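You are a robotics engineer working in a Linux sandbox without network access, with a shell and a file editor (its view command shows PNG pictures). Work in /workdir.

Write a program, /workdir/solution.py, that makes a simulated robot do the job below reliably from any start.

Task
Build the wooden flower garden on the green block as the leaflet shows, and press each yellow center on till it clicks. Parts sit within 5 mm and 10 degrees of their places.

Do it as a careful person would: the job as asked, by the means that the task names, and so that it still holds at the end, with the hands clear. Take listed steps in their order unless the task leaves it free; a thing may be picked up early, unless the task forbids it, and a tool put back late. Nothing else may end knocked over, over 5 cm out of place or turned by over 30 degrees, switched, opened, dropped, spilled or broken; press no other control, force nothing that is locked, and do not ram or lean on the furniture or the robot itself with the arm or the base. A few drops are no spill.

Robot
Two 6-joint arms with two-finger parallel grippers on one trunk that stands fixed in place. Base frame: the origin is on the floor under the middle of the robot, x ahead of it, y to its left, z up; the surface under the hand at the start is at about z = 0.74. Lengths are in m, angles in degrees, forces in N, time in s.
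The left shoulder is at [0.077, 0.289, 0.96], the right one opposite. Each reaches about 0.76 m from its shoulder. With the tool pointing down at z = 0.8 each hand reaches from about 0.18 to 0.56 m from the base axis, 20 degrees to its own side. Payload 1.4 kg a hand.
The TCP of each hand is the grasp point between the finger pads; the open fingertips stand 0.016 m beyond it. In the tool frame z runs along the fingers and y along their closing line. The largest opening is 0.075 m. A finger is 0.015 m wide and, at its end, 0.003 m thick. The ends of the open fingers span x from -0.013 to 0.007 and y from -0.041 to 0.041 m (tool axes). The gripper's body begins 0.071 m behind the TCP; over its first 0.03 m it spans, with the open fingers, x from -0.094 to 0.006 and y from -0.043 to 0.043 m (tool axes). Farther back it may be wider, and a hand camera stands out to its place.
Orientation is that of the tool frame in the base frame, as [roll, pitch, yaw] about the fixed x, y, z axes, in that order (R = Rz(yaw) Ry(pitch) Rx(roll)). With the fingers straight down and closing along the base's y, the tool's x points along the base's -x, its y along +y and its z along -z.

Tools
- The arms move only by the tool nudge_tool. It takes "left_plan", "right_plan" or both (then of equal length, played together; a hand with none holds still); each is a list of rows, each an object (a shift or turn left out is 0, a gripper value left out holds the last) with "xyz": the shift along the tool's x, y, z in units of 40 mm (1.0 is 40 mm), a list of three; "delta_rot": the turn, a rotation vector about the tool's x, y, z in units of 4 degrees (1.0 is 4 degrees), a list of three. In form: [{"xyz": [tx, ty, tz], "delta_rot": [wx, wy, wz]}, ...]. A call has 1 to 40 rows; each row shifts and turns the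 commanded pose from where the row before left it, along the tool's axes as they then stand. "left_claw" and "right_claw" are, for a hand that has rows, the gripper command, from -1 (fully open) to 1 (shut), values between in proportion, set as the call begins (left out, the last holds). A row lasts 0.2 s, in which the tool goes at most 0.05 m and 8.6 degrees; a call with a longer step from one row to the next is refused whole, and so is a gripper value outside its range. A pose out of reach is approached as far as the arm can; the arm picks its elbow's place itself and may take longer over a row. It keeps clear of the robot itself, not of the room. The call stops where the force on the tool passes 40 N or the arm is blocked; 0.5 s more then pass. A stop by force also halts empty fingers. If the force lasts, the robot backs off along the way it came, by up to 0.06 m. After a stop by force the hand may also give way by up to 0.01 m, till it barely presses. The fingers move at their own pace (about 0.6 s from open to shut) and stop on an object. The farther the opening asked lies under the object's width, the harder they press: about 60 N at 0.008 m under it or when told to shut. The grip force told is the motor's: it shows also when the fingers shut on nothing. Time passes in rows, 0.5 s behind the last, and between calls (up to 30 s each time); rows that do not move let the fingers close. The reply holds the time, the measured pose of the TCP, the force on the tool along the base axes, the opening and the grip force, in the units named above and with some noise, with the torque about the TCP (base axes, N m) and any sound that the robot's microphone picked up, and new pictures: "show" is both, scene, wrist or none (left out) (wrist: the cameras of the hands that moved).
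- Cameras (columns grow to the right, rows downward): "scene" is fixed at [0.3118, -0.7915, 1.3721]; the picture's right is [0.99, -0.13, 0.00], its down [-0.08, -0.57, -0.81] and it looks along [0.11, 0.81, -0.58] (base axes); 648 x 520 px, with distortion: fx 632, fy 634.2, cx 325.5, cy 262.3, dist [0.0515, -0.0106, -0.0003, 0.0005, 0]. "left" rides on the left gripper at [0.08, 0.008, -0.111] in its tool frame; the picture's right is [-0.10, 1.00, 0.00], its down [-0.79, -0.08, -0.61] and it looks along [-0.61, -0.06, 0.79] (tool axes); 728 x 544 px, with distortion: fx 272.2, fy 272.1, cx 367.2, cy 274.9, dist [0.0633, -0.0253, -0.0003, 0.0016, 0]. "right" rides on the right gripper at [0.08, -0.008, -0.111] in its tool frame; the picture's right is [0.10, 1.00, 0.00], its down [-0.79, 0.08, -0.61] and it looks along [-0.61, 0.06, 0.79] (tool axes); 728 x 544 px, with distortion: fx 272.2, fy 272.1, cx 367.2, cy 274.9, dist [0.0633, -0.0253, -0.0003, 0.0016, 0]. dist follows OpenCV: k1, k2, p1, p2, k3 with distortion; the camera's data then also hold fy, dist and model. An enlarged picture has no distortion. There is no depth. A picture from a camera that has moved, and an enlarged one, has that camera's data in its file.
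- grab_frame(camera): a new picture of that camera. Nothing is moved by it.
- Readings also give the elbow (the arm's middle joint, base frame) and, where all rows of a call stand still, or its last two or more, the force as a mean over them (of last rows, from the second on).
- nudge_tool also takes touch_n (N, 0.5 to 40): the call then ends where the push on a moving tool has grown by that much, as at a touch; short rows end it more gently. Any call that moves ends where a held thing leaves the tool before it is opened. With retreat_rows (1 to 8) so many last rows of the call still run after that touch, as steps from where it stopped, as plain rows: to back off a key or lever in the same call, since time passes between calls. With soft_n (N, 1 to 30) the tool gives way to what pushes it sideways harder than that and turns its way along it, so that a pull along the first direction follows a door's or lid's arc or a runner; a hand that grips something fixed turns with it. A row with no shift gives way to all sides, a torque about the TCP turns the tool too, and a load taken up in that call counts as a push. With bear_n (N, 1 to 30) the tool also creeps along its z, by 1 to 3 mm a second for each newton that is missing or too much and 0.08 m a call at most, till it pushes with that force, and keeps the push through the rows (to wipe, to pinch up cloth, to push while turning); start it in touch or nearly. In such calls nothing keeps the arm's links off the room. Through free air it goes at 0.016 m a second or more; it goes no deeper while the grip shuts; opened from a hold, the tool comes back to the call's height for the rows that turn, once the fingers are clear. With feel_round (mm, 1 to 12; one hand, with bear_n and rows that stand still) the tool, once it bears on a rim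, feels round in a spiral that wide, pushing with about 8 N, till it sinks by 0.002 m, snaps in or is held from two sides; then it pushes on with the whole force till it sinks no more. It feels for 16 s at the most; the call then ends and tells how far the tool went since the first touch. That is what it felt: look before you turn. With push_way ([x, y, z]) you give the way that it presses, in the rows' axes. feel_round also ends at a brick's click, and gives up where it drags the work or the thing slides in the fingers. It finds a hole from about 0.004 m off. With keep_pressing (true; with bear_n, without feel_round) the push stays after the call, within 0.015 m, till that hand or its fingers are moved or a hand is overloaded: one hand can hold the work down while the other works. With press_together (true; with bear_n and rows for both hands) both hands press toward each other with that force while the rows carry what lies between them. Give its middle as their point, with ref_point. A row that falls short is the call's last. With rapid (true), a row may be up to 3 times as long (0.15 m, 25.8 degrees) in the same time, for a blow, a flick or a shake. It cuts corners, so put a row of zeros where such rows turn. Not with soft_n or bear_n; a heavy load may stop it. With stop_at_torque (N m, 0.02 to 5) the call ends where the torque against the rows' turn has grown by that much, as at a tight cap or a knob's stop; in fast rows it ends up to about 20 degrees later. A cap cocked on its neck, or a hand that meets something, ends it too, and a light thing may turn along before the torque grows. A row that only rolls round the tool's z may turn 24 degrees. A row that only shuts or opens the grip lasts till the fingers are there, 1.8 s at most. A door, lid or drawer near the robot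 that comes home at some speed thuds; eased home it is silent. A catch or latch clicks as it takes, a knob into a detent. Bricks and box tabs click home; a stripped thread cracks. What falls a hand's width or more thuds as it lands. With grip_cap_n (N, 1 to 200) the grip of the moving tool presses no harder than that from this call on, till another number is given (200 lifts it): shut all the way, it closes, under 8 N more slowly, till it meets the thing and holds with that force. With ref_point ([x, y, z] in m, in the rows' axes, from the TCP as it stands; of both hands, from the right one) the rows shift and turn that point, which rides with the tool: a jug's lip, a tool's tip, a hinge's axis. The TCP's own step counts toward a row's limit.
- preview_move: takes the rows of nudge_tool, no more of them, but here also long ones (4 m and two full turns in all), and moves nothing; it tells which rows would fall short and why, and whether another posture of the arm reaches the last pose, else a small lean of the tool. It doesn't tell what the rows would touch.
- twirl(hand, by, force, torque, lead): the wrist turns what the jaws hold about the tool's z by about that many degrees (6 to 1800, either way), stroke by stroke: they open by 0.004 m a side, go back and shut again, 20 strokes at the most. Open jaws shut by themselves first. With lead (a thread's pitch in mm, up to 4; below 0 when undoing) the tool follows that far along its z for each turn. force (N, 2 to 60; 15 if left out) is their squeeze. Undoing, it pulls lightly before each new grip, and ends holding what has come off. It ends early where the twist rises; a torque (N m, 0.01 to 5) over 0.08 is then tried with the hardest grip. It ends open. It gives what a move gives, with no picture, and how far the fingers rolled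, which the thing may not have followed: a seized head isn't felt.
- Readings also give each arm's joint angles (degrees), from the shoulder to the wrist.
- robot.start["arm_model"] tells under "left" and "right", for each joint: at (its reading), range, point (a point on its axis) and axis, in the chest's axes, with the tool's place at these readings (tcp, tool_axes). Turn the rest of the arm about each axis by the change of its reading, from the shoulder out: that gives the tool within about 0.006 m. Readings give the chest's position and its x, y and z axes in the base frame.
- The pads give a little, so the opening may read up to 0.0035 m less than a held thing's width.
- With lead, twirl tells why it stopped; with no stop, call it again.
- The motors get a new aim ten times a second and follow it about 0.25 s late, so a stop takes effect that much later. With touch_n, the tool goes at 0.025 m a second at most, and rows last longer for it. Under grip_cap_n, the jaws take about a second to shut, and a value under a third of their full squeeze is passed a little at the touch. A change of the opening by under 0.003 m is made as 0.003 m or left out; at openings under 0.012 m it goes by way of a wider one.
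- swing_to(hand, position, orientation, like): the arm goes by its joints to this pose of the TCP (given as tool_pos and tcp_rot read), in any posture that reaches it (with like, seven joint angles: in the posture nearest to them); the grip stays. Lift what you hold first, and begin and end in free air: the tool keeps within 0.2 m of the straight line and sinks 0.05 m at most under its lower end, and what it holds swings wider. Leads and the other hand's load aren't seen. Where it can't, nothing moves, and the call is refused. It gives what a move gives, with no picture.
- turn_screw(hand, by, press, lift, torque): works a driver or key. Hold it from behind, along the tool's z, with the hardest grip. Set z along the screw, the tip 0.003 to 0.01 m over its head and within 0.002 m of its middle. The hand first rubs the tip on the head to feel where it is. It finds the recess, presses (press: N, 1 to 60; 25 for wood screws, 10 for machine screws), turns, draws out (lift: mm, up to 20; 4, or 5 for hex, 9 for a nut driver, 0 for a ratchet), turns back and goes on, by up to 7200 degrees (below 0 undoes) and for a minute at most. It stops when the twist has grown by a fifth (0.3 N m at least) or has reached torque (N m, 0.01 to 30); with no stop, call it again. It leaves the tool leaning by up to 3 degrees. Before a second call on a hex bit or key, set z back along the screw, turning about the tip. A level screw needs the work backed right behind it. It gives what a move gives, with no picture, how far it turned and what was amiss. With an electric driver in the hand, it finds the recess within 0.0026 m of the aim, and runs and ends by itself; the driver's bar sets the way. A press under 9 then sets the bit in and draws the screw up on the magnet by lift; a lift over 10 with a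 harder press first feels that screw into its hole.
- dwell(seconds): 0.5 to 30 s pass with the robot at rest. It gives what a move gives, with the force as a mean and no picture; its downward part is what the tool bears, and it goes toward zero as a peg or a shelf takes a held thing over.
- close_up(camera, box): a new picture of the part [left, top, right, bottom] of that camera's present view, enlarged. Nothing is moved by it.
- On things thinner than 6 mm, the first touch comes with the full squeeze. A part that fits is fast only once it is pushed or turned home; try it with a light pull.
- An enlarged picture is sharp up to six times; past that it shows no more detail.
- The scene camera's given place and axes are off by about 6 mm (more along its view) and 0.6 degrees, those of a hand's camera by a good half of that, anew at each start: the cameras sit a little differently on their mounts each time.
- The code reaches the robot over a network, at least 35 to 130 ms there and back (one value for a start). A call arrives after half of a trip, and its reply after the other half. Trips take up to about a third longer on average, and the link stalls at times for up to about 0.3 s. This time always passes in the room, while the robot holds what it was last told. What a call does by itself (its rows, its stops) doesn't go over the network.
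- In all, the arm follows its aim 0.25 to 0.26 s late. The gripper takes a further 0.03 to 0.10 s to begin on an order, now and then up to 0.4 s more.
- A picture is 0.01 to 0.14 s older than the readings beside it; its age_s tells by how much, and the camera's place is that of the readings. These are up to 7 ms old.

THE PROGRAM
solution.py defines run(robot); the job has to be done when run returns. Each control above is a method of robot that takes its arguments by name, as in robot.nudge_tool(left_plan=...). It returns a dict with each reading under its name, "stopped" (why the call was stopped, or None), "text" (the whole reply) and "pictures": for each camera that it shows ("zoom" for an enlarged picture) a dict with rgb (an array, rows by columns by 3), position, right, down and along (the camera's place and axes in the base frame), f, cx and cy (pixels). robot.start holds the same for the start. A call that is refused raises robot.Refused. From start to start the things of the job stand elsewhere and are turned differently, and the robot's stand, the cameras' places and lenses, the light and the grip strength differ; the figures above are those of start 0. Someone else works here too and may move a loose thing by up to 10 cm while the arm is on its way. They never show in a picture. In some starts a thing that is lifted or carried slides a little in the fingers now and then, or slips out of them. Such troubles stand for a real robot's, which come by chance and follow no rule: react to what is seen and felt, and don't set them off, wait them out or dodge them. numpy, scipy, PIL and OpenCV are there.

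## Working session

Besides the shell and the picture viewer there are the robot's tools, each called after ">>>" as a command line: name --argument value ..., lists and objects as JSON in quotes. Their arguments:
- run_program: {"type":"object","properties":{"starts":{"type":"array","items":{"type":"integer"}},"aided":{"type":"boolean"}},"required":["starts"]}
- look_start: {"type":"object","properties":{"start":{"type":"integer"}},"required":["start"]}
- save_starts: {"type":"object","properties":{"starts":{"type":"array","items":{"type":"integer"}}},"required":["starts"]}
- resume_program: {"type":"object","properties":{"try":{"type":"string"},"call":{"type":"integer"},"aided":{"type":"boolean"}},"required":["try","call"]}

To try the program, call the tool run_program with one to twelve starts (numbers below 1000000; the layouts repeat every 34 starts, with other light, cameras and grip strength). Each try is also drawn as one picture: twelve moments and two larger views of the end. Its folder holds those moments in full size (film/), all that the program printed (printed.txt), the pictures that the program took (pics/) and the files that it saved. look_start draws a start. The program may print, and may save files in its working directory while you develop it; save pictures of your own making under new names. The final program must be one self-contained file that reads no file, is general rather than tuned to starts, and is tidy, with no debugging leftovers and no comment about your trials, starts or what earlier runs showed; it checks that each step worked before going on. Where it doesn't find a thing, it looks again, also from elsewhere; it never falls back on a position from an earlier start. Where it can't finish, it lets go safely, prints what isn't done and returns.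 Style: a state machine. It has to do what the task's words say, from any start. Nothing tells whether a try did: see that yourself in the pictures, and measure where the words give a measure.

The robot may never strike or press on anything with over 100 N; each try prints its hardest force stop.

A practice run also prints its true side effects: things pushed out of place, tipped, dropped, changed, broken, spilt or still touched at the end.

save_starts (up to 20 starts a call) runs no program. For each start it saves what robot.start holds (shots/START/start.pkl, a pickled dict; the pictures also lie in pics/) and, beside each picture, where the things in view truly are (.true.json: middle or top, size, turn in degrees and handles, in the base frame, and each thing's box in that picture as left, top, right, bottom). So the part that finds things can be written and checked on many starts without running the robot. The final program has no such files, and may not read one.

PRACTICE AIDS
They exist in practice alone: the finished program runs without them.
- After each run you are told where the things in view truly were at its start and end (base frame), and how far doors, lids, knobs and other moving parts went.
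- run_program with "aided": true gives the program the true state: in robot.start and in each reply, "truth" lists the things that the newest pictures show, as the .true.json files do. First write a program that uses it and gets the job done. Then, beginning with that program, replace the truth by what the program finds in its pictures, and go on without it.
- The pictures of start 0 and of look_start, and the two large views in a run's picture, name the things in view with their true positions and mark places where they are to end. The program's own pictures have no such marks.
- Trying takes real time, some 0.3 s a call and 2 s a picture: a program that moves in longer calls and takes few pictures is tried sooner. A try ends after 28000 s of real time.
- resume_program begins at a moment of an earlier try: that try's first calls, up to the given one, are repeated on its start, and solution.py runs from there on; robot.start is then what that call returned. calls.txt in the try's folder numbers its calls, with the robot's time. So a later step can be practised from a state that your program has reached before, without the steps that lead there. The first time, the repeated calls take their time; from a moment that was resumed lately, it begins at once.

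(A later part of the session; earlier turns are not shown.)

```bash
cd /workdir; cat src/h_plan.py src/i_crew.py
```

```text
# --------------------------------------------------------------------------
# Planning: grips, ways through the air, and spots to set a part down between
# --------------------------------------------------------------------------

PAD, HOVER, ARM_RADIUS = 10 * MM, 45 * MM, 55 * MM
LEANS = np.array([-16, -8, 0, 8, 15, 22, 29, 35, 41]) * DEG
STEEP_LEANS = np.array([-90, -72, -56, -48, -41, -35, -29, 48, 55, 63, 72, 90]) * DEG
PRESS_FORCE = 30
NEVER, RELAY_COST = 1000.0, 4.0

Way = collections.namedtuple('Way', 'cost hand grip T')
Haul = collections.namedtuple('Haul', 'cost part hand grip spot')


class Grip:
    """The tool's pose T in a part's frame.  To straddle is to open wide enough to pass a blossom."""

    def __init__(self, pads, heading, width, lean, straddle=False):
        turn = tool_turn(heading * DEG, lean)
        dip = 6 * (np.cos(lean) - 1) + 5.5 * abs(np.sin(lean))  # of the fingertips' corner, in mm
        self.T = pose((np.array(pads) + dip * UP) * MM - turn[:, 2] * PAD, turn)
        self.width, self.lean = width * MM, lean
        self.wide, self.slack = (min(max(width + more, 64 * straddle) * MM, FULL_OPENING) for more in (18, 9))


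def equal_poses(thing, T):
    count = thing.kind.symmetry
    return [T @ pose(turn=rot_z(2 * np.pi * k / count)) for k in range(count)]


def nearest_equal(thing, T, wish):
    return min(equal_poses(thing, T), key=lambda same: norm(same - wish))


class Space:
    """The room a hand has among some things, given as clouds of points.

    The leaflet leans back somewhere behind the parts and is not measured, so
    reaching past the far edge of the ground that they cover counts as a risk.
    """

    def __init__(self, clouds, ground):
        self.points = np.vstack([[0, 0, 0], *clouds])
        self.tall = np.vstack([[0, 0, 0], self.points[self.points[:, 2] > TABLE + 0.06]])
        self.lanes = np.arange(-0.8, 0.8, 0.02)
        aside = np.maximum(np.abs(self.lanes[:, None] - ground[:, 1]) - 0.06, 0)
        self.edge = (ground[:, 0] - 0.3 * aside).max(1)

    def gap(self, shape, T):
        return min(shape.gap(apply(inv(T), self.points)), TRUNK.gap(apply(T, shape.corners)))

    def arm_gap(self, hand, q):
        """How far the forearm and the wrist stay from the things."""
        joints, gaps = arm_chain(q, hand.side)[0], []
        for start, link in zip(joints[1:3], np.diff(joints[1:], axis=0)):
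            shares = np.clip((self.tall - start) @ link / (link @ link), 0, 1)
            gaps.append(norm(self.tall - start - np.outer(shares, link), axis=1).min() - ARM_RADIUS)
        return min(gaps)

    def overreach(self, shape, T):
        x, y, z = apply(T, shape.corners).T
        return max((x - np.interp(y, self.lanes, self.edge) - 0.35 * (z - TABLE)).max(), 0)

    def cost(self, hand, T, opening, rise, force=0):
        """How awkward it is to come straight down to T from that far above, and to press there."""
        shape, error = finger_shape(round(opening / MM), True), hand.told @ inv(hand.world())
        heights = apply(T, shape.corners)[:, 2] - TABLE
        if heights.min() < 0.5 * MM:
            return NEVER
        if leeway(inverse(error @ T, hand.side)) < 0:
            return NEVER
        postures = [hand.posture(shifted(T, up * UP), 1) for up in (0, rise)]
        room = min(map(leeway, postures))
        if room < 3 * DEG:
            return NEVER
        gap = min(heights[shape.corners[:, 2] < 0].min(), self.arm_gap(hand, postures[0]),
                  *(self.gap(shape, shifted(T, up * UP)) for up in np.linspace(0, 1.5 * rise, 4)))
        if force:
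            command = postures[0] + push_torques(postures[0], hand.side, 2 * PAD * UP, -force * UP) / STIFFNESS
            gap = min(gap, TRUNK.gap(apply(forward(command, hand.side), shape.corners)))
            room = min(room, leeway(command) + 6 * DEG)
        if gap < 2 * MM or room < 3 * DEG:
            return NEVER
        twisted = (postures[0][4] - np.pi / 2) ** 2 + 0.2 * postures[0][5] ** 2
        wary = sum(3 * np.exp(-norm((mishap - T) * [5, 5, 5, 25]) ** 2 / 4) for mishap in hand.mishaps)
        return (6 * np.exp(-room / (9 * DEG)) + 8 * np.exp(-gap / (5 * MM)) + twisted + wary
                + (self.overreach(shape, T) / (20 * MM)) ** 2)

    def best(self, hand, part, T, grip, step=None):
        """The handiest way among a part's poses that look the same as T: on the table, or at a step's goal."""
        how = (grip.slack, step.depth + 0.02, step.force) if step else (grip.wide, HOVER)
        way = min((Way(self.cost(hand, same @ grip.T, *how), hand, grip, same) for same in equal_poses(part, T)),
                  key=COST)
        if part.placed and self.gap(finger_shape(round(grip.width / MM), True), way.T @ grip.T) < 2 * MM:
            return way._replace(cost=NEVER)
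        return way

    def route(self, hand, goal, load):
        """Postures that lead to the goal posture over everything, or None."""
        error = inv(hand.told) @ hand.world()
        solids = [(hand.shape, error)] + ([(load.shape, error @ load.local)] if load else [])

        def room(q):
            T = forward(q, hand.side)
            gap = min(min(self.gap(shape, T @ at), apply(T @ at, shape.corners)[:, 2].min() - TABLE)
                      for shape, at in solids)
            return min(gap, self.arm_gap(hand, q) + 0.008), self.overreach(hand.shape, T @ error)

        def leg(a, b, ends):
            start, end = forward(a, hand.side), forward(b, hand.side)
            length = norm(start[:3, 3] - end[:3, 3]) + 0.12 * np.abs(a - b).max()
            risk = 0.0
            for q in np.linspace(a, b, int(length / 0.012) + 3)[1:]:
                gap, over = room(q)
                place = forward(q, hand.side)[:3, 3]
                least = min(0.016, *(near - 0.002 + 0.1 * norm(place - at) for at, near, _ in ends))
                if gap < least:
                    return NEVER
                risk = max(risk, 8 * (0.03 - gap) * (least == 0.016), 8 * (over - max(far for *_, far in ends)))
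            return length + risk

        def stations(q):
            T = forward(q, hand.side)
            inward = unit((shoulder(hand.side) - T[:3, 3]) * [1, 1, 0])
            raised = [inverse(shifted(T, up * UP + back * inward), hand.side)
                      for up in (0.04, 0.09, 0.14, 0.19, 0.25, 0.31) for back in (0, 0.06, 0.14) if back < up]
            return [q] + [station for station in raised if leeway(station) > 2 * DEG]

        ends = [(forward(q, hand.side)[:3, 3], *room(q)) for q in (hand.q, goal)]
        outs, ins = ([(leg(station, q, ends) if station is not q else 0, station) for station in stations(q)]
                     for q in (hand.q, goal))
        best, path = NEVER, None
        for (out, a), (back, b) in sorted(itertools.product(outs, ins), key=lambda pair: pair[0][0] + pair[1][0]):
            if out + back + 0.12 * np.abs(a - b).max() < best:
                cost = out + back + leg(a, b, ends)
                if cost < best:
                    best, path = cost, [a] * (a is not hand.q) + [b] * (b is not goal) + [goal]
        return path


class Step:
    """One part of the leaflet: its kind, what it goes onto, where (mm), and how deep (mm).

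    Once a part is on, the verdict on how it sits is 'good', 'askew', or None until it has been seen.
    """

    def __init__(self, name, base, place, depth):
        self.name, self.base, self.seat, self.depth = name, base, at_mm(*place), depth * MM
        self.gates = [(self.depth, 2 if base.name == 'lawn' else 1)]  # heights where it may stick, and tries at each
        self.gates += [(42 * MM, 6)] * (name == 'leaf')  # the shoulder below the stem's thin tip
        self.force = PRESS_FORCE * (name == 'center')
        self.part, self.verdict = None, None
        self.hauls = self.searches = self.looks = self.doubts = 0

    def goal(self):
        return self.base.world() @ self.seat

    def play(self):
        """The covariance of where the part may lie once it is on."""
        if self.base.name == 'lawn':
            return spread([0.3, 0.3, 0.1], [1.5, 0.2, 0.2] if self.name == 'fence' else [2, 2, 0])
        return spread([0.3, 0.3, 0.2], [1, 1, 0 if self.name == 'center' else 12])


def leaflet(things):
    named = {thing.name: thing for thing in things}
    lawn, stems = named['lawn'], [(named[size + ' stem'], STEM_HEIGHTS[size]) for size in ('short', 'middling', 'long')]
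    return [Step('fence', lawn, (*FENCE_SLOT, -HOLE_DEPTH), HOLE_DEPTH),
            Step('toadstool', lawn, (*TOADSTOOL_HOLE, -HOLE_DEPTH), HOLE_DEPTH),
            *(Step(size + ' stem', lawn, (*STEM_HOLES[size], -HOLE_DEPTH), HOLE_DEPTH)
              for size in ('long', 'middling', 'short')),
            *(Step('leaf', stem, (0, 0, height - 60), 60) for stem, height in stems),
            *(Step(colour + ' blossom', stem, (0, 0, height - 18), 18)
              for colour, (stem, height) in zip(('pink', 'red', 'purple'), stems)),
            *(Step('center', stem, (0, 0, height - 9), 9) for stem, height in stems)]


def room_for(part, things, done=()):
    """The space among all things but the part, as it is now or as it will be when some steps are done.

    Until the holder is found, its stems may stand anywhere.
    """
    found = [thing for thing in things if thing.found and not isinstance(thing.parent, Hand)]
    ground = np.vstack([[0.42, 0, TABLE], *(apply(thing.world(), thing.shape.corners) for thing in found)])
    clouds = [thing.cloud() for thing in found if thing is not part and not (done and thing.packed)]
    goals = {things[0].name: things[0].world()}
    for step in done:
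        goals[step.name] = goals[step.base.name] @ step.seat
        clouds.append(apply(goals[step.name], KINDS[step.name].shape.cloud))
    if not things[1].found:
        clouds.append(SEARCH_GRID[::8, ::8].reshape(-1, 3) + (TABLE + 0.18) * UP)
    return Space(clouds, ground)


def ways(space, hands, part, T, step=None):
    """For every hand and grip, the best way to come down on a part at T, or to put it on at a step's goal."""
    straddle = part.placed and part.name == 'leaf'
    leans = np.r_[LEANS, STEEP_LEANS] if straddle or not part.upright else LEANS
    for hand, hold, lean in itertools.product(hands, part.kind.holds, leans):
        way = space.best(hand, part, T, Grip(*hold, lean, straddle), step)
        poor_view = ((lean - 8 * DEG) / (20 * DEG)) ** 2 + 6 * (lean < -20 * DEG)
        yield way._replace(cost=way.cost + poor_view * bool(step))


def spots(part, things):
    """Free places on the table amid the things, the most central and roomy first."""
    found = [thing for thing in things if thing.found]
    hull = ConvexHull(np.vstack([apply(thing.world(), thing.shape.corners)[:, :2] for thing in found]))
    others = cKDTree(np.vstack([thing.cloud()[:, :2] for thing in found if thing is not part]))
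    grid = SEARCH_GRID[::10, :440:10].reshape(-1, 3)[:, :2]
    inside = -(grid @ hull.equations[:, :2].T + hull.equations[:, 2]).max(1)
    room = others.query(grid)[0] - part.shape.radius
    cost = norm(grid - [0.36, -0.04], axis=1) - 3 * np.minimum(room, 0.045) - 3 * np.minimum(inside, 0.02)
    return [grid[k] for k in np.argsort(cost) if room[k] > 0.015 and inside[k] > 0][:14]


def suits(rest, part, way):
    """Whether a grip keeps the hand off the table when the part lies so."""
    corners = apply(way.grip.T, finger_shape(round(way.grip.wide / MM), True).corners)
    return way.cost < NEVER and any(apply(T, corners)[:, 2].min() > TABLE for T in equal_poses(part, rest.T))


def relay(part, picks, places, now, later, things, limit):
    """The cheapest haul under a limit to a spot, by one of the picks now and then by one of the places' grips."""
    best, picks, places = Haul(limit, part, None, None, None), sorted(picks, key=COST), sorted(places, key=COST)
    for rest in part.kind.rests[:1] if part.upright else part.kind.rests:
        firsts, seconds = ([way for way in some if suits(rest, part, way)][:3] for some in (picks, places))
        yaws = np.arange(0, 2 * np.pi / rest.symmetry, 22.5 * DEG)
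        for spot, yaw in itertools.product(spots(part, things), yaws):
            if not (firsts and seconds) or best.cost < firsts[0].cost + seconds[0].cost + RELAY_COST + 0.5:
                break
            T = pose([*spot, 0], rot_z(yaw)) @ rest.T
            first = min((way._replace(cost=way.cost + now.best(way.hand, part, T, way.grip).cost) for way in firsts),
                        key=COST)
            if first.cost + RELAY_COST < best.cost:
                second = min(way.cost + later.best(way.hand, part, T, way.grip).cost for way in seconds)
                best = min(best, Haul(first.cost + second + RELAY_COST, part, first.hand, first.grip, T), key=COST)
    return best if best.hand else None


def plan(step, part, hands, things):
    """The cheapest haul: straight to the part's place, or to a spot where it can be gripped anew."""
    space = room_for(part, things)
    picks, places = list(ways(space, hands, part, part.handy())), list(ways(space, hands, part, step.goal(), step))
    best = min((Haul(pick.cost + place.cost, part, pick.hand, pick.grip, None) for pick, place in zip(picks, places)),
               key=COST)
    return relay(part, picks, places, space, space, things, best.cost) or best


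def plan_straightening(step, hands, things):
    """The cheapest grip by which to turn a part that sits askew."""
    space, part, hauls = room_for(step.part, things), step.part, []
    for way in ways(space, hands, part, part.world()):
        after = space.cost(way.hand, nearest_equal(part, step.goal(), way.T) @ way.grip.T, way.grip.slack, HOVER)
        hauls.append(Haul(way.cost + after, part, way.hand, way.grip, None))
    return min(hauls, key=COST)


def plan_ahead(steps, part, hands, things):
    """A haul that gets a part out from behind the flowers before they stand, if that pays."""
    last = max(number for number, step in enumerate(steps) if step.name == part.name)
    now, later = room_for(part, things), room_for(part, things, steps[:last])
    picks, hemmed = (list(ways(space, hands, part, part.world())) for space in (now, later))
    if min(hemmed, key=COST).cost < min(picks, key=COST).cost + 2.5:
        return None
    stem = next(step for step in steps if step.name == steps[last].base.name)
    places = ways(later, hands, part, stem.goal() @ steps[last].seat, steps[last])
    return relay(part, picks, places, now, later, things, NEVER)


def clear_share(eye, points, colour, solids):
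    """The share of some points of a colour that an eye can make out among solids."""
    hidden = np.zeros(len(points), bool)
    for shape, T in solids:
        hidden |= shape.hides(apply(inv(T), eye), apply(inv(T), points), 2 * MM, colour)
    return 1 - hidden.mean()


def sight_poses(hand, step, T):
    """Tool poses above and beside T, best first, that show both the held part's foot and the mouth that it is at."""
    part, space = hand.load, room_for(hand.load, hand.things)
    others = [(thing.shape, thing.world()) for thing in hand.things if thing.found and thing not in (part, step.base)]
    around = box((-4, 4), (-4, 4), (-3, 3)) * MM
    mouth = apply(step.goal(), around + step.depth * UP)
    axes = np.array([np.cross(T[:3, 1], UP), T[:3, 1], UP])
    poses = []
    for offset in np.array(list(itertools.product((0, 14, 28), (0, -16, 16), (14, 28)))) * MM:
        tool = shifted(T, offset @ axes)
        eye, held = apply(tool, hand.camera.local[:3, 3]), tool @ part.local
        clear = (2 * clear_share(eye, mouth, step.base.kind.colour, others + [(part.shape, held), (hand.shape, tool)])
                 + clear_share(eye, apply(held, around), part.kind.colour, others + [(step.base.shape, step.base.world())]))
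        cost = min(space.cost(hand, tool, hand.opening, 0), NEVER) / 2 - 8 * clear + norm(offset) / (15 * MM)
        if cost < NEVER / 4 and space.gap(part.shape, held) > 6 * MM:
            poses.append((cost, tool))
    return [tool for _, tool in sorted(poses, key=COST)]


def vantages(hands, thing, things):
    """Hands and tool poses, best first, from which the camera looks at a thing from near by."""
    space, middle = room_for(None, things), apply(thing.world(), thing.shape.middle)
    others = [(other.shape, other.world()) for other in things if other.found and other is not thing]
    marks = apply(thing.world(), thing.shape.core(thing.kind.colour))
    poses = []
    for hand, heading, up in itertools.product(hands, np.arange(-80, 81, 40) * DEG, (0.06, 0.1, 0.15)):
        T = pose(middle + up * UP + rot_z(heading) @ [-0.3 * up, 0, 0], tool_turn(heading, 12 * DEG))
        cost = space.cost(hand, T, FULL_OPENING, 0.02)
        if cost < NEVER and space.gap(hand.shape, T) > 0.015:
            clear = clear_share(apply(T, hand.camera.local[:3, 3]), marks, thing.kind.colour, others)
            poses.append((cost / 2 - 6 * clear + up / 0.05 + hand.parked, hand, T))
    return [(hand, T) for _, hand, T in sorted(poses, key=COST)]

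# --------------------------------------------------------------------------
# What a hand can do
# --------------------------------------------------------------------------

IN_FINGERS = spread([2, 0.3, 2], [0.8, 2.5, 0.8])


class Setback(Exception):
    """Something did not go as planned."""


class Worker(Hand):
    """A hand that moves, looks and grips among the things."""

    def __init__(self, robot, belief, name, things):
        super().__init__(robot, belief, name)
        self.things, self.load, self.parked = things, None, False

    @property
    def holding(self):
        return self.squeeze > 10 and self.opening > 2 * MM

    def reach(self, T):
        q = self.posture(T)
        if q is None or leeway(q) < -2 * DEG:
            raise Setback('out of reach')
        return q

    def move(self, path, stride, free=True, **options):
        self.parked, self.burden = False, np.zeros(6)
        done = self.follow(path, stride, free, **options)
        if self.load and not self.holding:
            raise Setback(f'the {self.load.name} has slipped out of the fingers')
        if not done:
            raise Setback('the hand ran into something')

    def travel(self, goal, **options):
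        """Go to a posture over everything."""
        if self.adrift:
            self.adrift = False
            self.resync()
        path = room_for(self.load, self.things).route(self, goal, self.load)
        if not path:
            raise Setback('there is no free way')
        self.move(path, 0.04, **options)

    def park(self):
        if not self.parked:
            self.travel(inverse(pose([0.26, -0.38 * self.side, 1.04], tool_turn(0, 15 * DEG)), self.side))
            self.parked = True

    def glide(self, T, stride=0.02, free=False, **options):
        """Go straight to a true pose nearby."""
        here = self.world()
        step = pose_twist(inv(here) @ T)
        shares = np.linspace(0, 1, int(max(norm(step[:3]) / 0.025, norm(step[3:]) / (6 * DEG))) + 2)[1:]
        self.move([self.reach(between(here, T, share)) for share in shares], stride, free, **options)

    def lift(self, height, **options):
        self.glide(shifted(self.world(), height * UP), **options)

    def withdraw(self):
        """Rise in one plain row, which also works after a stop and close to the trunk."""
        for ahead in (0, 0.02):
            if self.send([shifted(self.aim, [ahead, 0, 0.035])], 1):
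                break
        self.burden = np.zeros(6)

    def settle(self, T, above):
        """Come down on T from a pose above it, every joint with a run-up, which makes it stop true."""
        near = self.reach(T)
        run_up = self.reach(above) - near
        self.move([near + np.copysign(np.maximum(np.abs(run_up), 0.6 * DEG), run_up)], 0.02)
        self.move([near], 0.005)

    def bear(self, T, force, **options):
        """Stay at T and push the held part with a force, by leading each joint as its softness needs."""
        torques = push_torques(self.q, self.side, self.load.local[:3, 3], force)
        friction = self.lag.mean(0) + np.tanh(torques / 0.5) * (self.lag[1] - self.lag[0]) / 2
        self.burden = -torques
        target = forward(self.reach(T) + friction + torques / STIFFNESS, self.side)
        step = pose_twist(inv(self.aim) @ target)
        rows = int(max(norm(step[:3]) / 0.005, norm(step[3:]) / (2 * DEG))) + 1
        return self.send([between(self.aim, target, (k + 1) / rows) for k in range(rows)], 1, **options)

    def claw(self, opening):
        return {self.name + '_claw': 1 - 2 * opening / FULL_OPENING}

    def fingers(self, opening, **options):
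        self.send([], 4, **self.claw(opening), **options)

    def view(self):
        """The picture that came with the last move, else a new one."""
        pictures = self.reply['pictures']
        if self.name not in pictures:
            pictures.update(self.robot.grab_frame(camera=self.name)['pictures'])
        return View(self, pictures[self.name], self.things)

    def close_up(self, wide, points):
        """An enlarged view of some points of the base frame."""
        picture = wide.picture
        pixels = picture.project(apply(inv(self.camera.world()), points))
        size = np.array([picture.width, picture.height])
        half = size * np.clip(((np.ptp(pixels, axis=0) + 24) / size).max(), 1 / 6, 0.6) / 2
        middle = np.clip((pixels.min(0) + pixels.max(0)) / 2, half, size - half)
        box = np.r_[middle - half, middle + half].round().astype(int).tolist()
        view = View(self, self.robot.close_up(camera=self.name, box=box)['pictures']['zoom'], self.things)
        self.told = view.picture.told @ inv(picture.told) @ self.told
        self.arrive(inverse(self.told, self.side))
        return view

    def see_load(self, view, share=1.0):
        """Fit the held part.  It is taken to have slid only if that explains the picture clearly better."""
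        self.loosen(0.1)
        still, cov = view.fit(self.load, 3), self.belief.cov.copy()
        self.loosen(share)
        slid = view.fit(self.load, 15)
        if still and not (slid and slid.count > 1.1 * still.count + 2):
            self.belief.cov = cov
            return view.accept(self.load, still)
        return view.accept(self.load, slid)

    def loosen(self, share=1.0):
        """Allow for the held part having slid between the pads."""
        lever = carry(inv(pose(PAD * UP)) @ self.load.local)
        self.load.doubt(lever @ IN_FINGERS @ lever.T * share ** 2)
```

```bash
cd /workdir; cat src/j_machine.py; cat dev/trace.py; cat dev/s.sh dev/sm.py dev/fv.py dev/th.py
```

```text
# --------------------------------------------------------------------------
# The state machine
# --------------------------------------------------------------------------

NAMES = ('lawn', 'holder', 'long stem', 'middling stem', 'short stem', 'fence', 'pink blossom', 'purple blossom',
         'red blossom', 'toadstool', 'leaf', 'leaf', 'leaf', 'center', 'center', 'center')

PATIENCE = 30  # setbacks

# Where to look round from: the hand, its x and y, heading and lean.  The first round is always made.
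FIRST_ROUND = (('right', 0.24, -0.14, 0, 10), ('right', 0.24, -0.26, 0, 0), ('right', 0.36, -0.32, 20, 0),
               ('right', 0.36, -0.20, -40, 10), ('right', 0.44, -0.20, 0, 10),
               ('left', 0.24, -0.02, 0, 10), ('left', 0.36, 0.04, -20, 10), ('left', 0.36, 0.28, -80, 0))
SECOND_ROUND = (('left', 0.36, 0.22, 40, 0), ('left', 0.28, 0.28, -80, 0), ('left', 0.24, 0.04, 0, 0),
                ('right', 0.44, -0.26, 0, 20), ('right', 0.40, -0.26, -60, 30), ('right', 0.32, -0.44, 40, 0))


class Gardener:
    """Each state is a method that does its piece of work, checks it, and returns the next state."""

    def __init__(self, robot):
        belief = Belief()
        self.refusal = robot.Refused
        self.things = [Thing(belief, name) for name in NAMES]
        self.lawn, self.steps = self.things[0], leaflet(self.things)
        self.hands = {name: Worker(robot, belief, name, self.things) for name in ('right', 'left')}
        self.hand, self.step, self.haul, self.part = self.hands['right'], self.steps[0], None, None
        self.target = np.eye(4)  # the tool pose that the hand is bound for
        self.turn = 0.0  # which of the part's equal poses it is put on in
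        self.sights = self.blind = self.setbacks = 0
        self.in_the_way, self.inspected, self.trouble = [], False, None

    def run(self, state):
        while state:
            try:
                state = state()
            except (Setback, self.refusal) as trouble:
                self.trouble, self.setbacks = str(trouble), self.setbacks + 1
                state = self.recover if self.setbacks < PATIENCE else None

    # Helpers

    def use(self, hand):
        """Only one hand works at a time; the other waits at its own side."""
        for other in self.hands.values():
            if other is not hand and not other.parked:
                self.hand = other
                other.park()
        self.hand = hand

    def able_hands(self):
        return [hand for hand in self.hands.values() if hand.has_bearings]

    def look_from(self, name, x, y, heading, lean):
        self.use(self.hands[name])
        T = pose([x, y, 0.99], tool_turn(heading * DEG, lean * DEG))
        self.hand.travel(inverse(T, self.hand.side), show='wrist')
        self.hand.view().review()

    def flower(self, step):
        """The done steps whose parts move when this step's part is touched: a stem and all that is on it."""
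        root = step.part if step.base is self.lawn else step.base
        return [other for other in self.steps if other.part and root in (other.part, other.base)]

    def unsettle(self, step):
        """Allow for a stem having toppled to another side of its hole, and for what is on it having turned."""
        for other in self.flower(step):
            turn = rot_z(yaw_of(other.part.local))
            other.part.put(other.base, other.seat @ pose(turn=turn), other.play())

    def glance(self, view, step):
        for other in self.flower(step):
            view.glance(other.part)

    def grasp_pose(self):
        part, grip = self.part, self.haul.grip
        way = room_for(part, self.things).best(self.hand, part, part.handy(), grip)
        self.target = way.T @ grip.T
        return self.target if way.cost < NEVER else None

    def tool_at(self, up):
        """Where the tool has to be for the held part to be so far above its goal."""
        goal = self.haul.spot if self.haul.spot is not None else self.step.goal()
        if self.haul.spot is not None:
            return shifted(goal @ pose(turn=rot_z(self.turn)), up * UP) @ inv(self.part.local)
        return goal @ pose(up * UP, rot_z(self.turn)) @ inv(self.part.local)

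    def offset(self):
        """Where the held part's foot is from its seat, along the seat's axes."""
        return apply(inv(self.step.goal()), self.part.world()[:3, 3])

    def meeting(self):
        """Points around the held part's foot and around the mouth that it goes to."""
        foot = self.part.shape.points[self.part.shape.points[:, 2] < 0.02]
        mouth = box((-9, 9), (-9, 9), (-20 * (self.step.base is not self.lawn), 0)) * MM + self.step.depth * UP
        return np.vstack([apply(self.part.world(), foot), apply(self.step.goal(), mouth)])

    def hover(self, gate, tolerances):
        """Come down to just over a gate, again and again until lined up.  False if something is in the way."""
        inner = gate < self.step.depth
        for allowed in np.array(tolerances) * MM + 0.3 * MM * inner:
            offset = self.offset()
            if norm(offset[:2]) < allowed and gate + 0.8 * MM < offset[2] < gate + 6 * MM:
                break
            self.hand.settle(self.tool_at(gate + 2.5 * MM), self.tool_at(gate + (9 if inner else 13) * MM))
            if self.offset()[2] > gate + 10 * MM:
                return False
        return True

    def sink(self, height):
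        """Lower the held part to a height above its seat.  False if it does not get there."""
        self.hand.glide(self.tool_at(height), 0.004)
        return self.offset()[2] < max(height + 3.2 * MM, 6 * MM)

    # States

    def survey(self):
        for vantage in FIRST_ROUND + SECOND_ROUND:
            if vantage in FIRST_ROUND or not all(thing.found for thing in self.things):
                self.look_from(*vantage)
        self.in_the_way = [thing for thing in self.things if thing.name in {step.name for step in self.steps[5:]}]
        return self.choose

    def prepare(self):
        """Move a part while it can still be reached, if the flowers would hem it in."""
        self.part = self.in_the_way.pop()
        if not (self.part.found and self.lawn.found):
            return self.choose
        self.haul, self.sights, self.blind = plan_ahead(self.steps, self.part, self.able_hands(), self.things), 0, 0
        return self.approach if self.haul else self.choose

    def choose(self):
        """See to the parts that are on, then take up the next step with the part and grip that suit it best."""
        unseen = [step for step in self.steps if step.part and not step.verdict and step.looks < 4]
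        askew = [step for step in self.steps[::-1] if step.verdict == 'askew' and step.hauls < 6]
        undone = [step for step in self.steps if not step.part][:1]
        if self.in_the_way:
            return self.prepare
        if unseen:
            self.step = unseen[-1]
            return self.inspect
        if not askew and not undone and not self.inspected:
            self.inspected = True
            for step in self.steps:
                step.verdict, step.looks = None, 0
            return self.choose
        self.step = step = next(iter(askew + undone), None)
        if not step or step.hauls >= 9 or step.searches >= 3:
            return self.finish
        step.hauls += 1
        if step.part:
            hauls = [plan_straightening(step, self.able_hands(), self.things)]
        else:
            hauls = [plan(step, thing, self.able_hands(), self.things) for thing in self.things
                     if thing.name == step.name and thing.found and not thing.placed]
        if not hauls or min(hauls, key=COST).cost >= NEVER:
            return self.choose if step.part else self.search
        self.haul = min(hauls, key=COST)
        self.part, self.sights, self.blind = self.haul.part, 0, 0
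        return self.approach

    def search(self):
        """Look for the step's part: around where it was last, then everywhere."""
        self.step.searches += 1
        sought = [thing for thing in self.things if thing.name == self.step.name and not thing.placed]
        for vantage in FIRST_ROUND + SECOND_ROUND:
            self.look_from(*vantage)
            if any(thing.certain for thing in sought):
                break
        return self.choose

    def approach(self):
        """Hover over the part and see exactly where it is now."""
        self.use(self.haul.hand)
        hand, part, T = self.hand, self.part, self.grasp_pose()
        if T is None:
            return self.choose
        hand.travel(hand.reach(shifted(T, HOVER * UP)), show='wrist', **hand.claw(self.haul.grip.wide))
        before, view = part.world(), hand.view()
        part.stir()
        view.review()
        if not part.found or norm(part.world()[:3, 3] - before[:3, 3]) > 0.02:
            return self.choose
        part.stir()
        if part.placed:
            self.unsettle(self.step)
            self.glance(view, self.step)
        if not hand.close_up(view, apply(part.world(), part.shape.corners)).observe(part, 12) and not part.placed:
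            part.eyes = []
            raise Setback(f'the {part.name} cannot be made out')
        return self.grip

    def grip(self):
        """Come down, see that the part still lies between the fingers, and shut them."""
        hand, part, grip, T = self.hand, self.part, self.haul.grip, self.grasp_pose()
        if T is None:
            return self.choose
        hand.glide(shifted(T, (HOVER - 8 * MM) * UP), free=True)
        for _ in range(3):
            if norm((hand.world() - T)[:2, 3]) > 2 * MM:
                hand.settle(shifted(T, (HOVER - 8 * MM) * UP), shifted(T, HOVER * UP))
        hand.glide(T, 0.007, show='wrist')
        view = hand.view()
        if not (view.observe(part, 3) or view.fit(part, least=0.35) or view.filled(part)[1] > 0.5 or part.placed):
            part.eyes = []
            raise Setback(f'the {part.name} is no longer there')
        T = nearest_equal(part, part.handy(), T @ inv(grip.T)) @ grip.T
        hand.fingers(0)
        if not -4.5 * MM < hand.opening - grip.width < 3 * MM:
            raise Setback(f'the fingers missed the {part.name}')
        miss = pose_twist(inv(hand.world()) @ T) * [1, 0, 1, 0, 1, 0]  # the pads square up the rest
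        part.put(hand, twist_pose(miss) @ inv(grip.T), np.zeros((6, 6)))
        hand.load, part.packed = part, False
        hand.loosen(0.5)
        if part.placed:
            return self.straighten
        hand.lift(HOVER)
        return self.carry

    def carry(self):
        """Bring the part to where the camera sees both it and what it goes onto."""
        hand, part, step, grip, spot = self.hand, self.part, self.step, self.haul.grip, self.haul.spot
        goal = step.goal() if spot is None else spot
        way = room_for(part, self.things).best(hand, part, goal, grip, step if spot is None else None)
        self.target, self.turn = way.T @ grip.T, yaw_of(inv(goal) @ way.T)
        poses = sight_poses(hand, step, self.tool_at(step.depth)) if spot is None else [self.tool_at(0.02)]
        self.sights += 1
        if way.cost >= NEVER or not poses or self.sights > 10:
            return self.put_away
        hand.travel(hand.reach(poses[self.blind % min(len(poses), 6)]), show='wrist')
        return self.sight if spot is None else self.set_down

    def sight(self):
        """Measure the held part and what it goes onto in the same pictures."""
        hand, part, step = self.hand, self.part, self.step
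        view, expected = hand.view(), step.goal()
        self.unsettle(step)
        if not view.take_bearings(self.lawn):
            raise Setback('the lawn is not in sight')
        if norm(step.goal()[:3, 3] - expected[:3, 3]) > 0.02:
            return self.carry
        if self.blind:
            hand.see_load(view, 1 + min(self.blind, 3))
        self.glance(view, step)
        close = hand.close_up(view, self.meeting())
        held = hand.see_load(close)
        riders = [other.part for other in self.flower(step) if 'blossom' in other.name]
        riders = [close.observe(rider, 6) for rider in riders]
        base = close.observe(step.base, 15)
        if not held or 'stem' in part.name and not held.confirms(np.zeros(3), 4.2 * MM):
            self.blind += 1
            return self.carry
        tip = (step.seat[2, 3] + step.depth) * UP
        if step.base is not self.lawn and not any(riders) and not (base and base.confirms(tip, 2.9 * MM)):
            self.blind += 1
            return self.carry
        for thing in [part] + [other.part for other in self.flower(step)]:
            view.observe(thing, 3)
        tips = apply(inv(part.local), finger_shape(round(hand.opening / MM), False).corners)
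        slid = tips[:, 2].min() < -0.3 * MM and step.force or tilt_of(self.haul.grip.T @ part.local) > 20 * DEG
        return self.put_away if slid else self.line_up

    def line_up(self):
        """Hold the part just over the mouth, and make sure of it in a last look."""
        hand, part, step = self.hand, self.part, self.step
        self.hover(step.depth, (1.0, 1.5))
        view = hand.view()
        hand.loosen(0.15)
        if not view.accept(self.lawn, view.fit(self.lawn, 2, least=0.5)) and view.filled(self.lawn)[0] > 0.4:
            return self.back_out
        close = hand.close_up(view, self.meeting())
        if not close.accept(part, close.fit(part, 3, least=part.kind.support - 0.1)):
            return self.back_out
        close.observe(step.base, 3)
        for other in self.flower(step):
            (close if 'blossom' in other.name else view).observe(other.part, 2)
        return self.enter

    def enter(self):
        """Lower the part bit by bit, and feel from how far it sinks whether it goes on."""
        step, last = self.step, 3 * MM if self.step.force else -0.7 * MM
        self.hand.clicks = 0
        for gate, tries in step.gates:
            if gate < step.depth and not self.sink(gate + 3 * MM):
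                return self.back_out
            if not any(self.hover(gate, (0.6, 0.6, 0.7, 0.8, 1.0, 1.3)) and self.sink(gate - 5.5 * MM)
                       for _ in range(tries)):
                return self.back_out
        heights = gate - np.array([11.5, 21, 31]) * MM
        if not all(self.sink(height) for height in [*heights[heights > last + 2 * MM], last]):
            return self.back_out
        return self.press if step.force else self.release

    def back_out(self):
        self.hand.glide(self.tool_at(self.step.depth + 14 * MM), 0.01)
        return self.carry

    def press(self):
        """Press a center on along its stem, harder and harder, until it clicks."""
        hand, along = self.hand, -self.step.goal()[:3, 2]
        force = 0
        while force < 37 and not hand.clicks:
            force += 3
            if not hand.bear(self.tool_at(self.offset()[2] - 0.6 * MM), force * along):
                break
        for force in np.linspace(force * (not hand.adrift), 0, 4)[1:]:
            hand.bear(self.tool_at(self.offset()[2] + 1.2 * MM), force * along)
        return self.release if hand.clicks else self.back_out

    def straighten(self):
        """Turn a part that sits askew about its stem, and put it down on its seat."""
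        hand, part, period = self.hand, self.part, 2 * np.pi / self.part.kind.symmetry
        hand.see_load(hand.view())
        yaw, height, arc = yaw_of(inv(self.step.goal()) @ part.world()), max(self.offset()[2], 0.3 * MM), []
        for self.turn in np.linspace(yaw, round(yaw / period) * period, 6)[1:]:
            arc.append(hand.reach(self.tool_at(height)))
        hand.move(arc, 0.006, free=False)
        hand.glide(self.tool_at(-0.3 * MM), 0.004)
        return self.release

    def release(self):
        hand, part, step = self.hand, self.part, self.step
        hand.fingers(self.haul.grip.slack)
        part.put(step.base, step.seat, step.play())
        hand.load, hand.burden, part.placed, step.part = None, np.zeros(6), True, part
        for other in self.flower(step):
            other.verdict, other.looks, other.doubts = None, 0, 0
        hand.lift(max(step.depth + 0.015, HOVER), show='wrist')
        return self.check

    def inspect(self):
        """Go and look at a part that is on, from a new side each time."""
        step = self.step
        poses = vantages(self.able_hands(), step.part, self.things)
        step.looks += 1
        if not poses:
            return self.choose
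        hand, T = poses[(step.looks - 1) * 2 % len(poses)]
        self.use(hand)
        hand.travel(hand.reach(T), show='wrist', **hand.claw(FULL_OPENING))
        return self.check

    def check(self):
        """Judge how the step's part sits, and all else that shares its stem."""
        hand, steps = self.hand, self.flower(self.step)
        view = hand.view()
        self.unsettle(self.step)
        if not view.take_bearings(self.lawn):
            return self.choose
        self.glance(view, self.step)
        parts = [apply(step.part.world(), step.part.shape.corners) for step in steps[len(steps) > 1:]]
        close = hand.close_up(view, np.vstack(parts))
        view.observe(steps[0].part, 6)
        for step in steps[::-1]:
            part = step.part
            part.doubt(spread([0, 0, 2], 0))
            if close.observe(part, 12):
                error = pose_twist(inv(step.seat) @ part.local)
                turned = abs(wrap(error[5], 2 * np.pi / part.kind.symmetry)) > 6 * DEG and part.kind.symmetry < ROUND
                high = error[2] > 3.5 * MM and not step.force  # a center has clicked
                step.verdict, step.doubts = 'askew' if turned or high else 'good', 0
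            elif len(steps) > 1 and step is steps[0]:
                step.verdict = steps[1].verdict and 'good'
            else:
                sight, coloured = view.filled(part)
                step.doubts += sight > 0.5 and coloured < 0.25
                if step.doubts >= 2:
                    step.part, step.verdict, part.placed, part.eyes = None, None, False, []
        return self.choose

    def put_away(self):
        """Give up on this grip, and choose a spot on the table for the part."""
        hand, part, grip = self.hand, self.part, self.haul.grip
        hand.mishaps.append(self.target)
        space, lying = room_for(part, self.things), [rest.T for rest in part.kind.rests] or [pose(TABLE * UP)]
        way = min((space.best(hand, part, pose([*spot, 0], rot_z(yaw * DEG)) @ T, grip)
                   for spot in spots(part, self.things)[:6] for T in lying for yaw in range(0, 360, 45)), key=COST)
        self.haul, self.sights, self.setbacks = self.haul._replace(spot=way.T), 0, self.setbacks + 1
        return self.carry if way.cost < NEVER and self.setbacks < PATIENCE else self.finish

    def set_down(self):
        hand, part = self.hand, self.part
        hand.see_load(hand.view())
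        hand.glide(self.tool_at(-1.5 * MM), 0.008)
        hand.fingers(self.haul.grip.wide)
        part.lay(self.haul.spot, 3, 5)
        hand.load = None
        hand.lift(HOVER)
        return self.choose

    def recover(self):
        """Get clear, and go on from what the hand still holds."""
        hand, part = self.hand, self.hand.load
        if part and not hand.holding:
            part.lay(pose([*part.world()[:2, 3], TABLE]))
            hand.load, part.eyes, part.placed = None, [], False
        else:
            hand.mishaps.append(self.target)
        if hand.squeeze > 10 and not hand.load:
            hand.fingers(self.haul.grip.wide)
        if hand.world()[2, 3] < 0.98:
            hand.withdraw()
        if hand.load:
            return self.carry
        hand.view().review()
        return self.choose

    def finish(self):
        for hand in self.hands.values():
            self.hand = hand
            hand.park()
        for step in self.steps:
            if step.verdict != 'good':
                print('not done:', step.name, step.verdict)


def run(robot):
    gardener = Gardener(robot)
    gardener.run(gardener.survey)
# dev wrapper: traces states, fits and moves; checkpoints for resume
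import copy
TN={'fence':'picket fence','lawn':'lawn block','holder':'stem block','toadstool':'wooden toadstool','leaf':'leaf pair','center':'flower center'}
OUT=open('trace.txt','w'); G=[None]
def say(*a): print(*a,file=OUT,flush=True)
def fm(x,n=1): return '['+' '.join(('%.'+str(n)+'f')%v for v in x)+']'
Spy.__getstate__=lambda s:{'x':0}
Spy.__setstate__=lambda s,d:None
def _ga(s,name):
    if name.startswith('__') or name=='r': raise AttributeError(name)
    def f(**k):
        r=getattr(s.r,name)(**k); s.note(name,k,r); return r
    return f
Spy.__getattr__=_ga
_fit=View.fit
def fit(self,thing,restarts=0,start=None,least=None):
    made=[]; F=globals()['Fit']
    class Rec(F):
        def __init__(s,*a,**k): F.__init__(s,*a,**k); made.append(s)
    globals()['Fit']=Rec
    try: r=_fit(self,thing,restarts,start,least)
    finally: globals()['Fit']=F
    b=r or max(made,key=lambda f:f.count); g=G[0]
    if g and (thing is g.part or thing.placed or thing.name=='lawn'):
        n=max(i for i,e in enumerate(LOG) if e['pics'] and abs(next(iter(e['pics'].values()))['f']-self.picture.f)<.01)
        LOG[n]['extra'].setdefault('fits',[]).append(dict(name=thing.name,ok=r is not None,T=b.T,guess=b.guess,prior=inv(b.trust),start=start,restarts=restarts,screens=[(next((t.name for t in self.things if t.shape is sh),round(self.hand.opening/MM)),T) for sh,T in self.screens(thing)]))
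        say('    #%d %s %s f%d sup %.2f n%d d%s s%s'%(n,'fit' if r else 'FAIL',thing.name,self.picture.f,b.support,b.count,fm(vec(inv(b.guess)@b.T)),fm(sig(b.cov),2)))
    return r
View.fit=fit
_send=Arm.send
def send(self,aims,still=0,**o):
    r=_send(self,aims,still,**o); g=G[0]; t=self.reply['text']
    ex=' '.join(l for l in t.split('\n') if not l.startswith(('left','right','chest','time','stops so')) and 'ictur' not in l)[:200]
    if g and g.now in('line_up','enter','straighten','release','press','grip','set_down') or not r:
        say('    @%d t%.0f'%(len(LOG)-1,self.reply['time']),'off',fm(g.offset()/MM) if self.load and g.step else fm(self.world()[:3,3]/MM),'F',fm(self.force),'op %.1f sq %.0f'%(self.opening/MM,self.squeeze),'' if r else 'STOP',ex if (not r or 'heard' in t) else '')
    return r
Arm.send=send
def wrap_state(name):
    f=getattr(Gardener,name)
    def g(self):
        self.now=name; G[0]=self
        if name in CHECKPOINTS: rf,self.refusal=self.refusal,None; pickle.dump(self,open('ck%03d.pkl'%(len(LOG)-1),'wb')); self.refusal=rf
        say('%s @%d t%.0f'%(name.upper(),len(LOG)-1,self.hand.reply['time']),*(('%s %s lean %.0f x%.0f cost %.1f%s'%(self.part.name,self.haul.hand.name,self.haul.grip.lean/DEG,self.haul.grip.T[0,3]/MM,self.haul.cost,' RELAY'*(self.haul.spot is not None)),) if name=='approach' else (self.trouble,) if name=='recover' else ()))
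        if name=='choose': say('    ',''.join('.?#P'[int(t.found)+int(t.certain)+int(t.placed)] for t in self.things))
        if name=='choose' and sum(s.part is not None for s in self.steps)>=LIMIT: return self.finish
        if name=='enter': say('    =off',fm(self.offset()/MM),'tilt %.1f'%(tilt_of(self.step.goal())/DEG))
        r=f(self)
        if name=='check': say('    =chk',' '.join('%s:%s'%(s.name[:3]+s.name[-1],'?' if not s.verdict else ('!'*(s.verdict!='good')+'%.0f/%.0f'%(wrap(yaw_of(s.part.local),2*np.pi/s.part.kind.symmetry)/DEG if s.part.kind.symmetry<ROUND else tilt_of(s.part.local)/DEG,(s.part.local[2,3]-s.seat[2,3])/MM))) for s in self.flower(self.step)))
        return r
    g.__name__=name; setattr(Gardener,name,g)
CHECKPOINTS=('choose',); LIMIT=99; RESUME=None
for _n in [n for n in('survey','choose','search','approach','grip','carry','sight','line_up','enter','back_out','straighten','press','release','check','set_down','recover','finish','inspect','put_away') if hasattr(Gardener,n)]: wrap_state(_n)
def run(robot):
    import types; m=types.ModuleType(__name__); m.__dict__.update(globals()); sys.modules[__name__]=m
    R=Spy(robot)
    try:
        if RESUME:
            g=pickle.load(open(RESUME,'rb'))
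            for h in g.hands.values(): h.robot=R
            g.refusal=R.Refused; g.run(g.choose)
        else: g=Gardener(R); g.run(g.survey)
    finally: R.dump()
#!/bin/sh
# sh dev/s.sh RUN [from to] : compact trace without the harmless hidden-stem fails
python3 /workdir/dev/sm.py "$@" | sed -E 's/ !(shor|midd|long)#[0-9]+\(\.[0-9]+\)//g; s/(\*-?[0-9]+N\([^)]*\))( \*-?[0-9]+N\([^)]*\))+/\1/g' | cut -c1-${W:-330}
# compact view of a trace: python3 dev/sm.py RUN [from_call to_call]
import sys,re
run=sys.argv[1]; lo,hi=(int(sys.argv[2]),int(sys.argv[3])) if len(sys.argv)>2 else (0,99999)
out=''; now=''; at=0; seen=set()
for l in open(f'/workdir/runs/{run}/trace.txt'):
    w=l.split()
    if not l.startswith(' '):
        now=w[0]; at=int(w[1][1:])
        if not lo<=at<=hi: continue
        if now=='APPROACH': out+='\n'+' '.join(w[1:2]+w[3:]).replace(' lean ',' ').replace(' cost ',' c').replace(' x-0','').replace('right','R').replace('left','L')+':'
        elif now in('RECOVER','SEARCH','SET_DOWN','PUT_AWAY','STRAIGHTEN','FINISH'): out+=' <'+' '.join(w[:2]+w[3:]+w[2:3]*(now=='FINISH'))+'>'
        elif now=='SIGHT': out+=' S'+w[1]
        elif now=='BACK_OUT': out+='X'
        elif now=='INSPECT': out+=' I'+w[1]
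        continue
    if not lo<=at<=hi: continue
    if 'FAIL' in l and now in('APPROACH','SIGHT','LINE_UP','CHECK','SET_DOWN','GRIP') and not(now=='APPROACH' and 'lawn' in l) and (w[0],w[2]) not in seen:
        m=re.search(r'f(\d+) sup (\S+) n(\d+)',l); seen.add((w[0],w[2]))
        if int(m[1])>300 and now!='LINE_UP' or 'lawn' in l or now=='GRIP' or '-v' in sys.argv: out+=' !%s%s(%s)'%(w[2][:4],w[0],m[2][1:])
    if w[0]=='=off': x=re.findall(r'-?\d+\.\d',l); out+=' (%s,%s t%.0f)'%(x[0],x[1],float(x[3]))
    if w[0]=='=chk': out+=' {'+' '.join(v.split(':')[1] for v in w[1:])+'}'
    if w[0][0]=='@' and now in('ENTER','PRESS'):
        x=[float(v) for v in re.search(r'off \[(.*?)\]',l)[1].split()]
        if now=='ENTER': out=re.sub(r'>-?\d+$','',out)+'>%.0f'%x[2]
        elif 'snap' in l or 'STOP' in l: out+=' %s%.0fN(%.0f,%.0f)'%('*' if 'snap' in l else 'STOP',float(re.search(r'F \[\S+ \S+ (\S+)\]',l)[1]),x[0],x[1])
    elif 'heard' in l: out+=' <'+w[0]+l[l.index('heard'):].strip()[5:20]+'>'
print(out)
# python3 dev/fv.py [-w WIDTH] RUN:N[:name] ...  redo logged fits with the current code and draw them
from devlib import *
_L={}
def log(run):
    if run not in _L: _L[run]=pickle.load(open(f'/workdir/runs/{run}/log.pkl','rb'))
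    return _L[run]
def scr(f): return [(KINDS[n].shape if isinstance(n,str) else finger_shape(n,True),T) for n,T in f['screens']]
def refit(run,n,f,P=None,**k):
    P=P or pic('/workdir/runs/'+run,log(run)[n]); return Fit(P,KINDS[f['name']].shape,f['guess'],f['prior'],scr(f),**k)
if __name__=='__main__':
    A=sys.argv[1:]; W=480
    if A[0]=='-w': W=int(A[1]); A=A[2:]
    ims=[]
    for a in A:
        run,n,*nm=a.split(':'); n=int(n); e=log(run)[n]; P=pic('/workdir/runs/'+run,e)
        fs=[f for f in e['extra'].get('fits',[]) if not nm or nm[0] in f['name']]; fs=list({f['name']:f for f in fs}.values())
        F=[refit(run,n,f,P,start=f['T'] if np.trace(f['prior'][:3,:3])>4e-4 else None) for f in fs]
        for f,x in zip(fs,F): print(a,f['name'],'sup %.2f n%d'%(x.support,x.count),vec(inv(x.guess)@x.T))
        crop=(0,0,P.width,P.height)
        if nm and fs and P.f<300:
            px=P.project(apply(F[0].T,KINDS[fs[0]['name']].shape.points)); c=(px.max(0)+px.min(0))/2; r=max(np.ptp(px,axis=0).max()*.6,30); c=np.clip(c,[r*4/3,r],[P.width-r*4/3,P.height-r]); crop=(c[0]-r*4/3,c[1]-r,c[0]+r*4/3,c[1]+r)
        k=max(1,round(W/(crop[2]-crop[0])))
        ims.append(cv2.resize(draw(P,fits=F,scale=k,crop=crop),(W,W*3//4),interpolation=cv2.INTER_AREA))
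    c=min(len(ims),max(1,1460//W)); ims+=[ims[0]*0]*(-len(ims)%c)
    cv2.imwrite('/workdir/dev/t1.png',np.vstack([np.hstack(ims[i:i+c]) for i in range(0,len(ims),c)]))
# truth history: python3 dev/th.py RUN namepart
import pickle,sys,numpy as np
L=pickle.load(open(f'/workdir/runs/{sys.argv[1]}/log.pkl','rb')); seen=[]
for i,e in enumerate(L):
    for t in e.get('truth',[]):
        if sys.argv[2] in t['name'] and e['pics']:
            k=(*np.round(np.array(t['centre'])*1000).astype(int).tolist(),int(t['yaw']),t['tilt'])
            if not any(np.abs(np.subtract(k,s)).max()<=1 for s in seen): seen.append(k); print(i,k,end='; ')
print()
```

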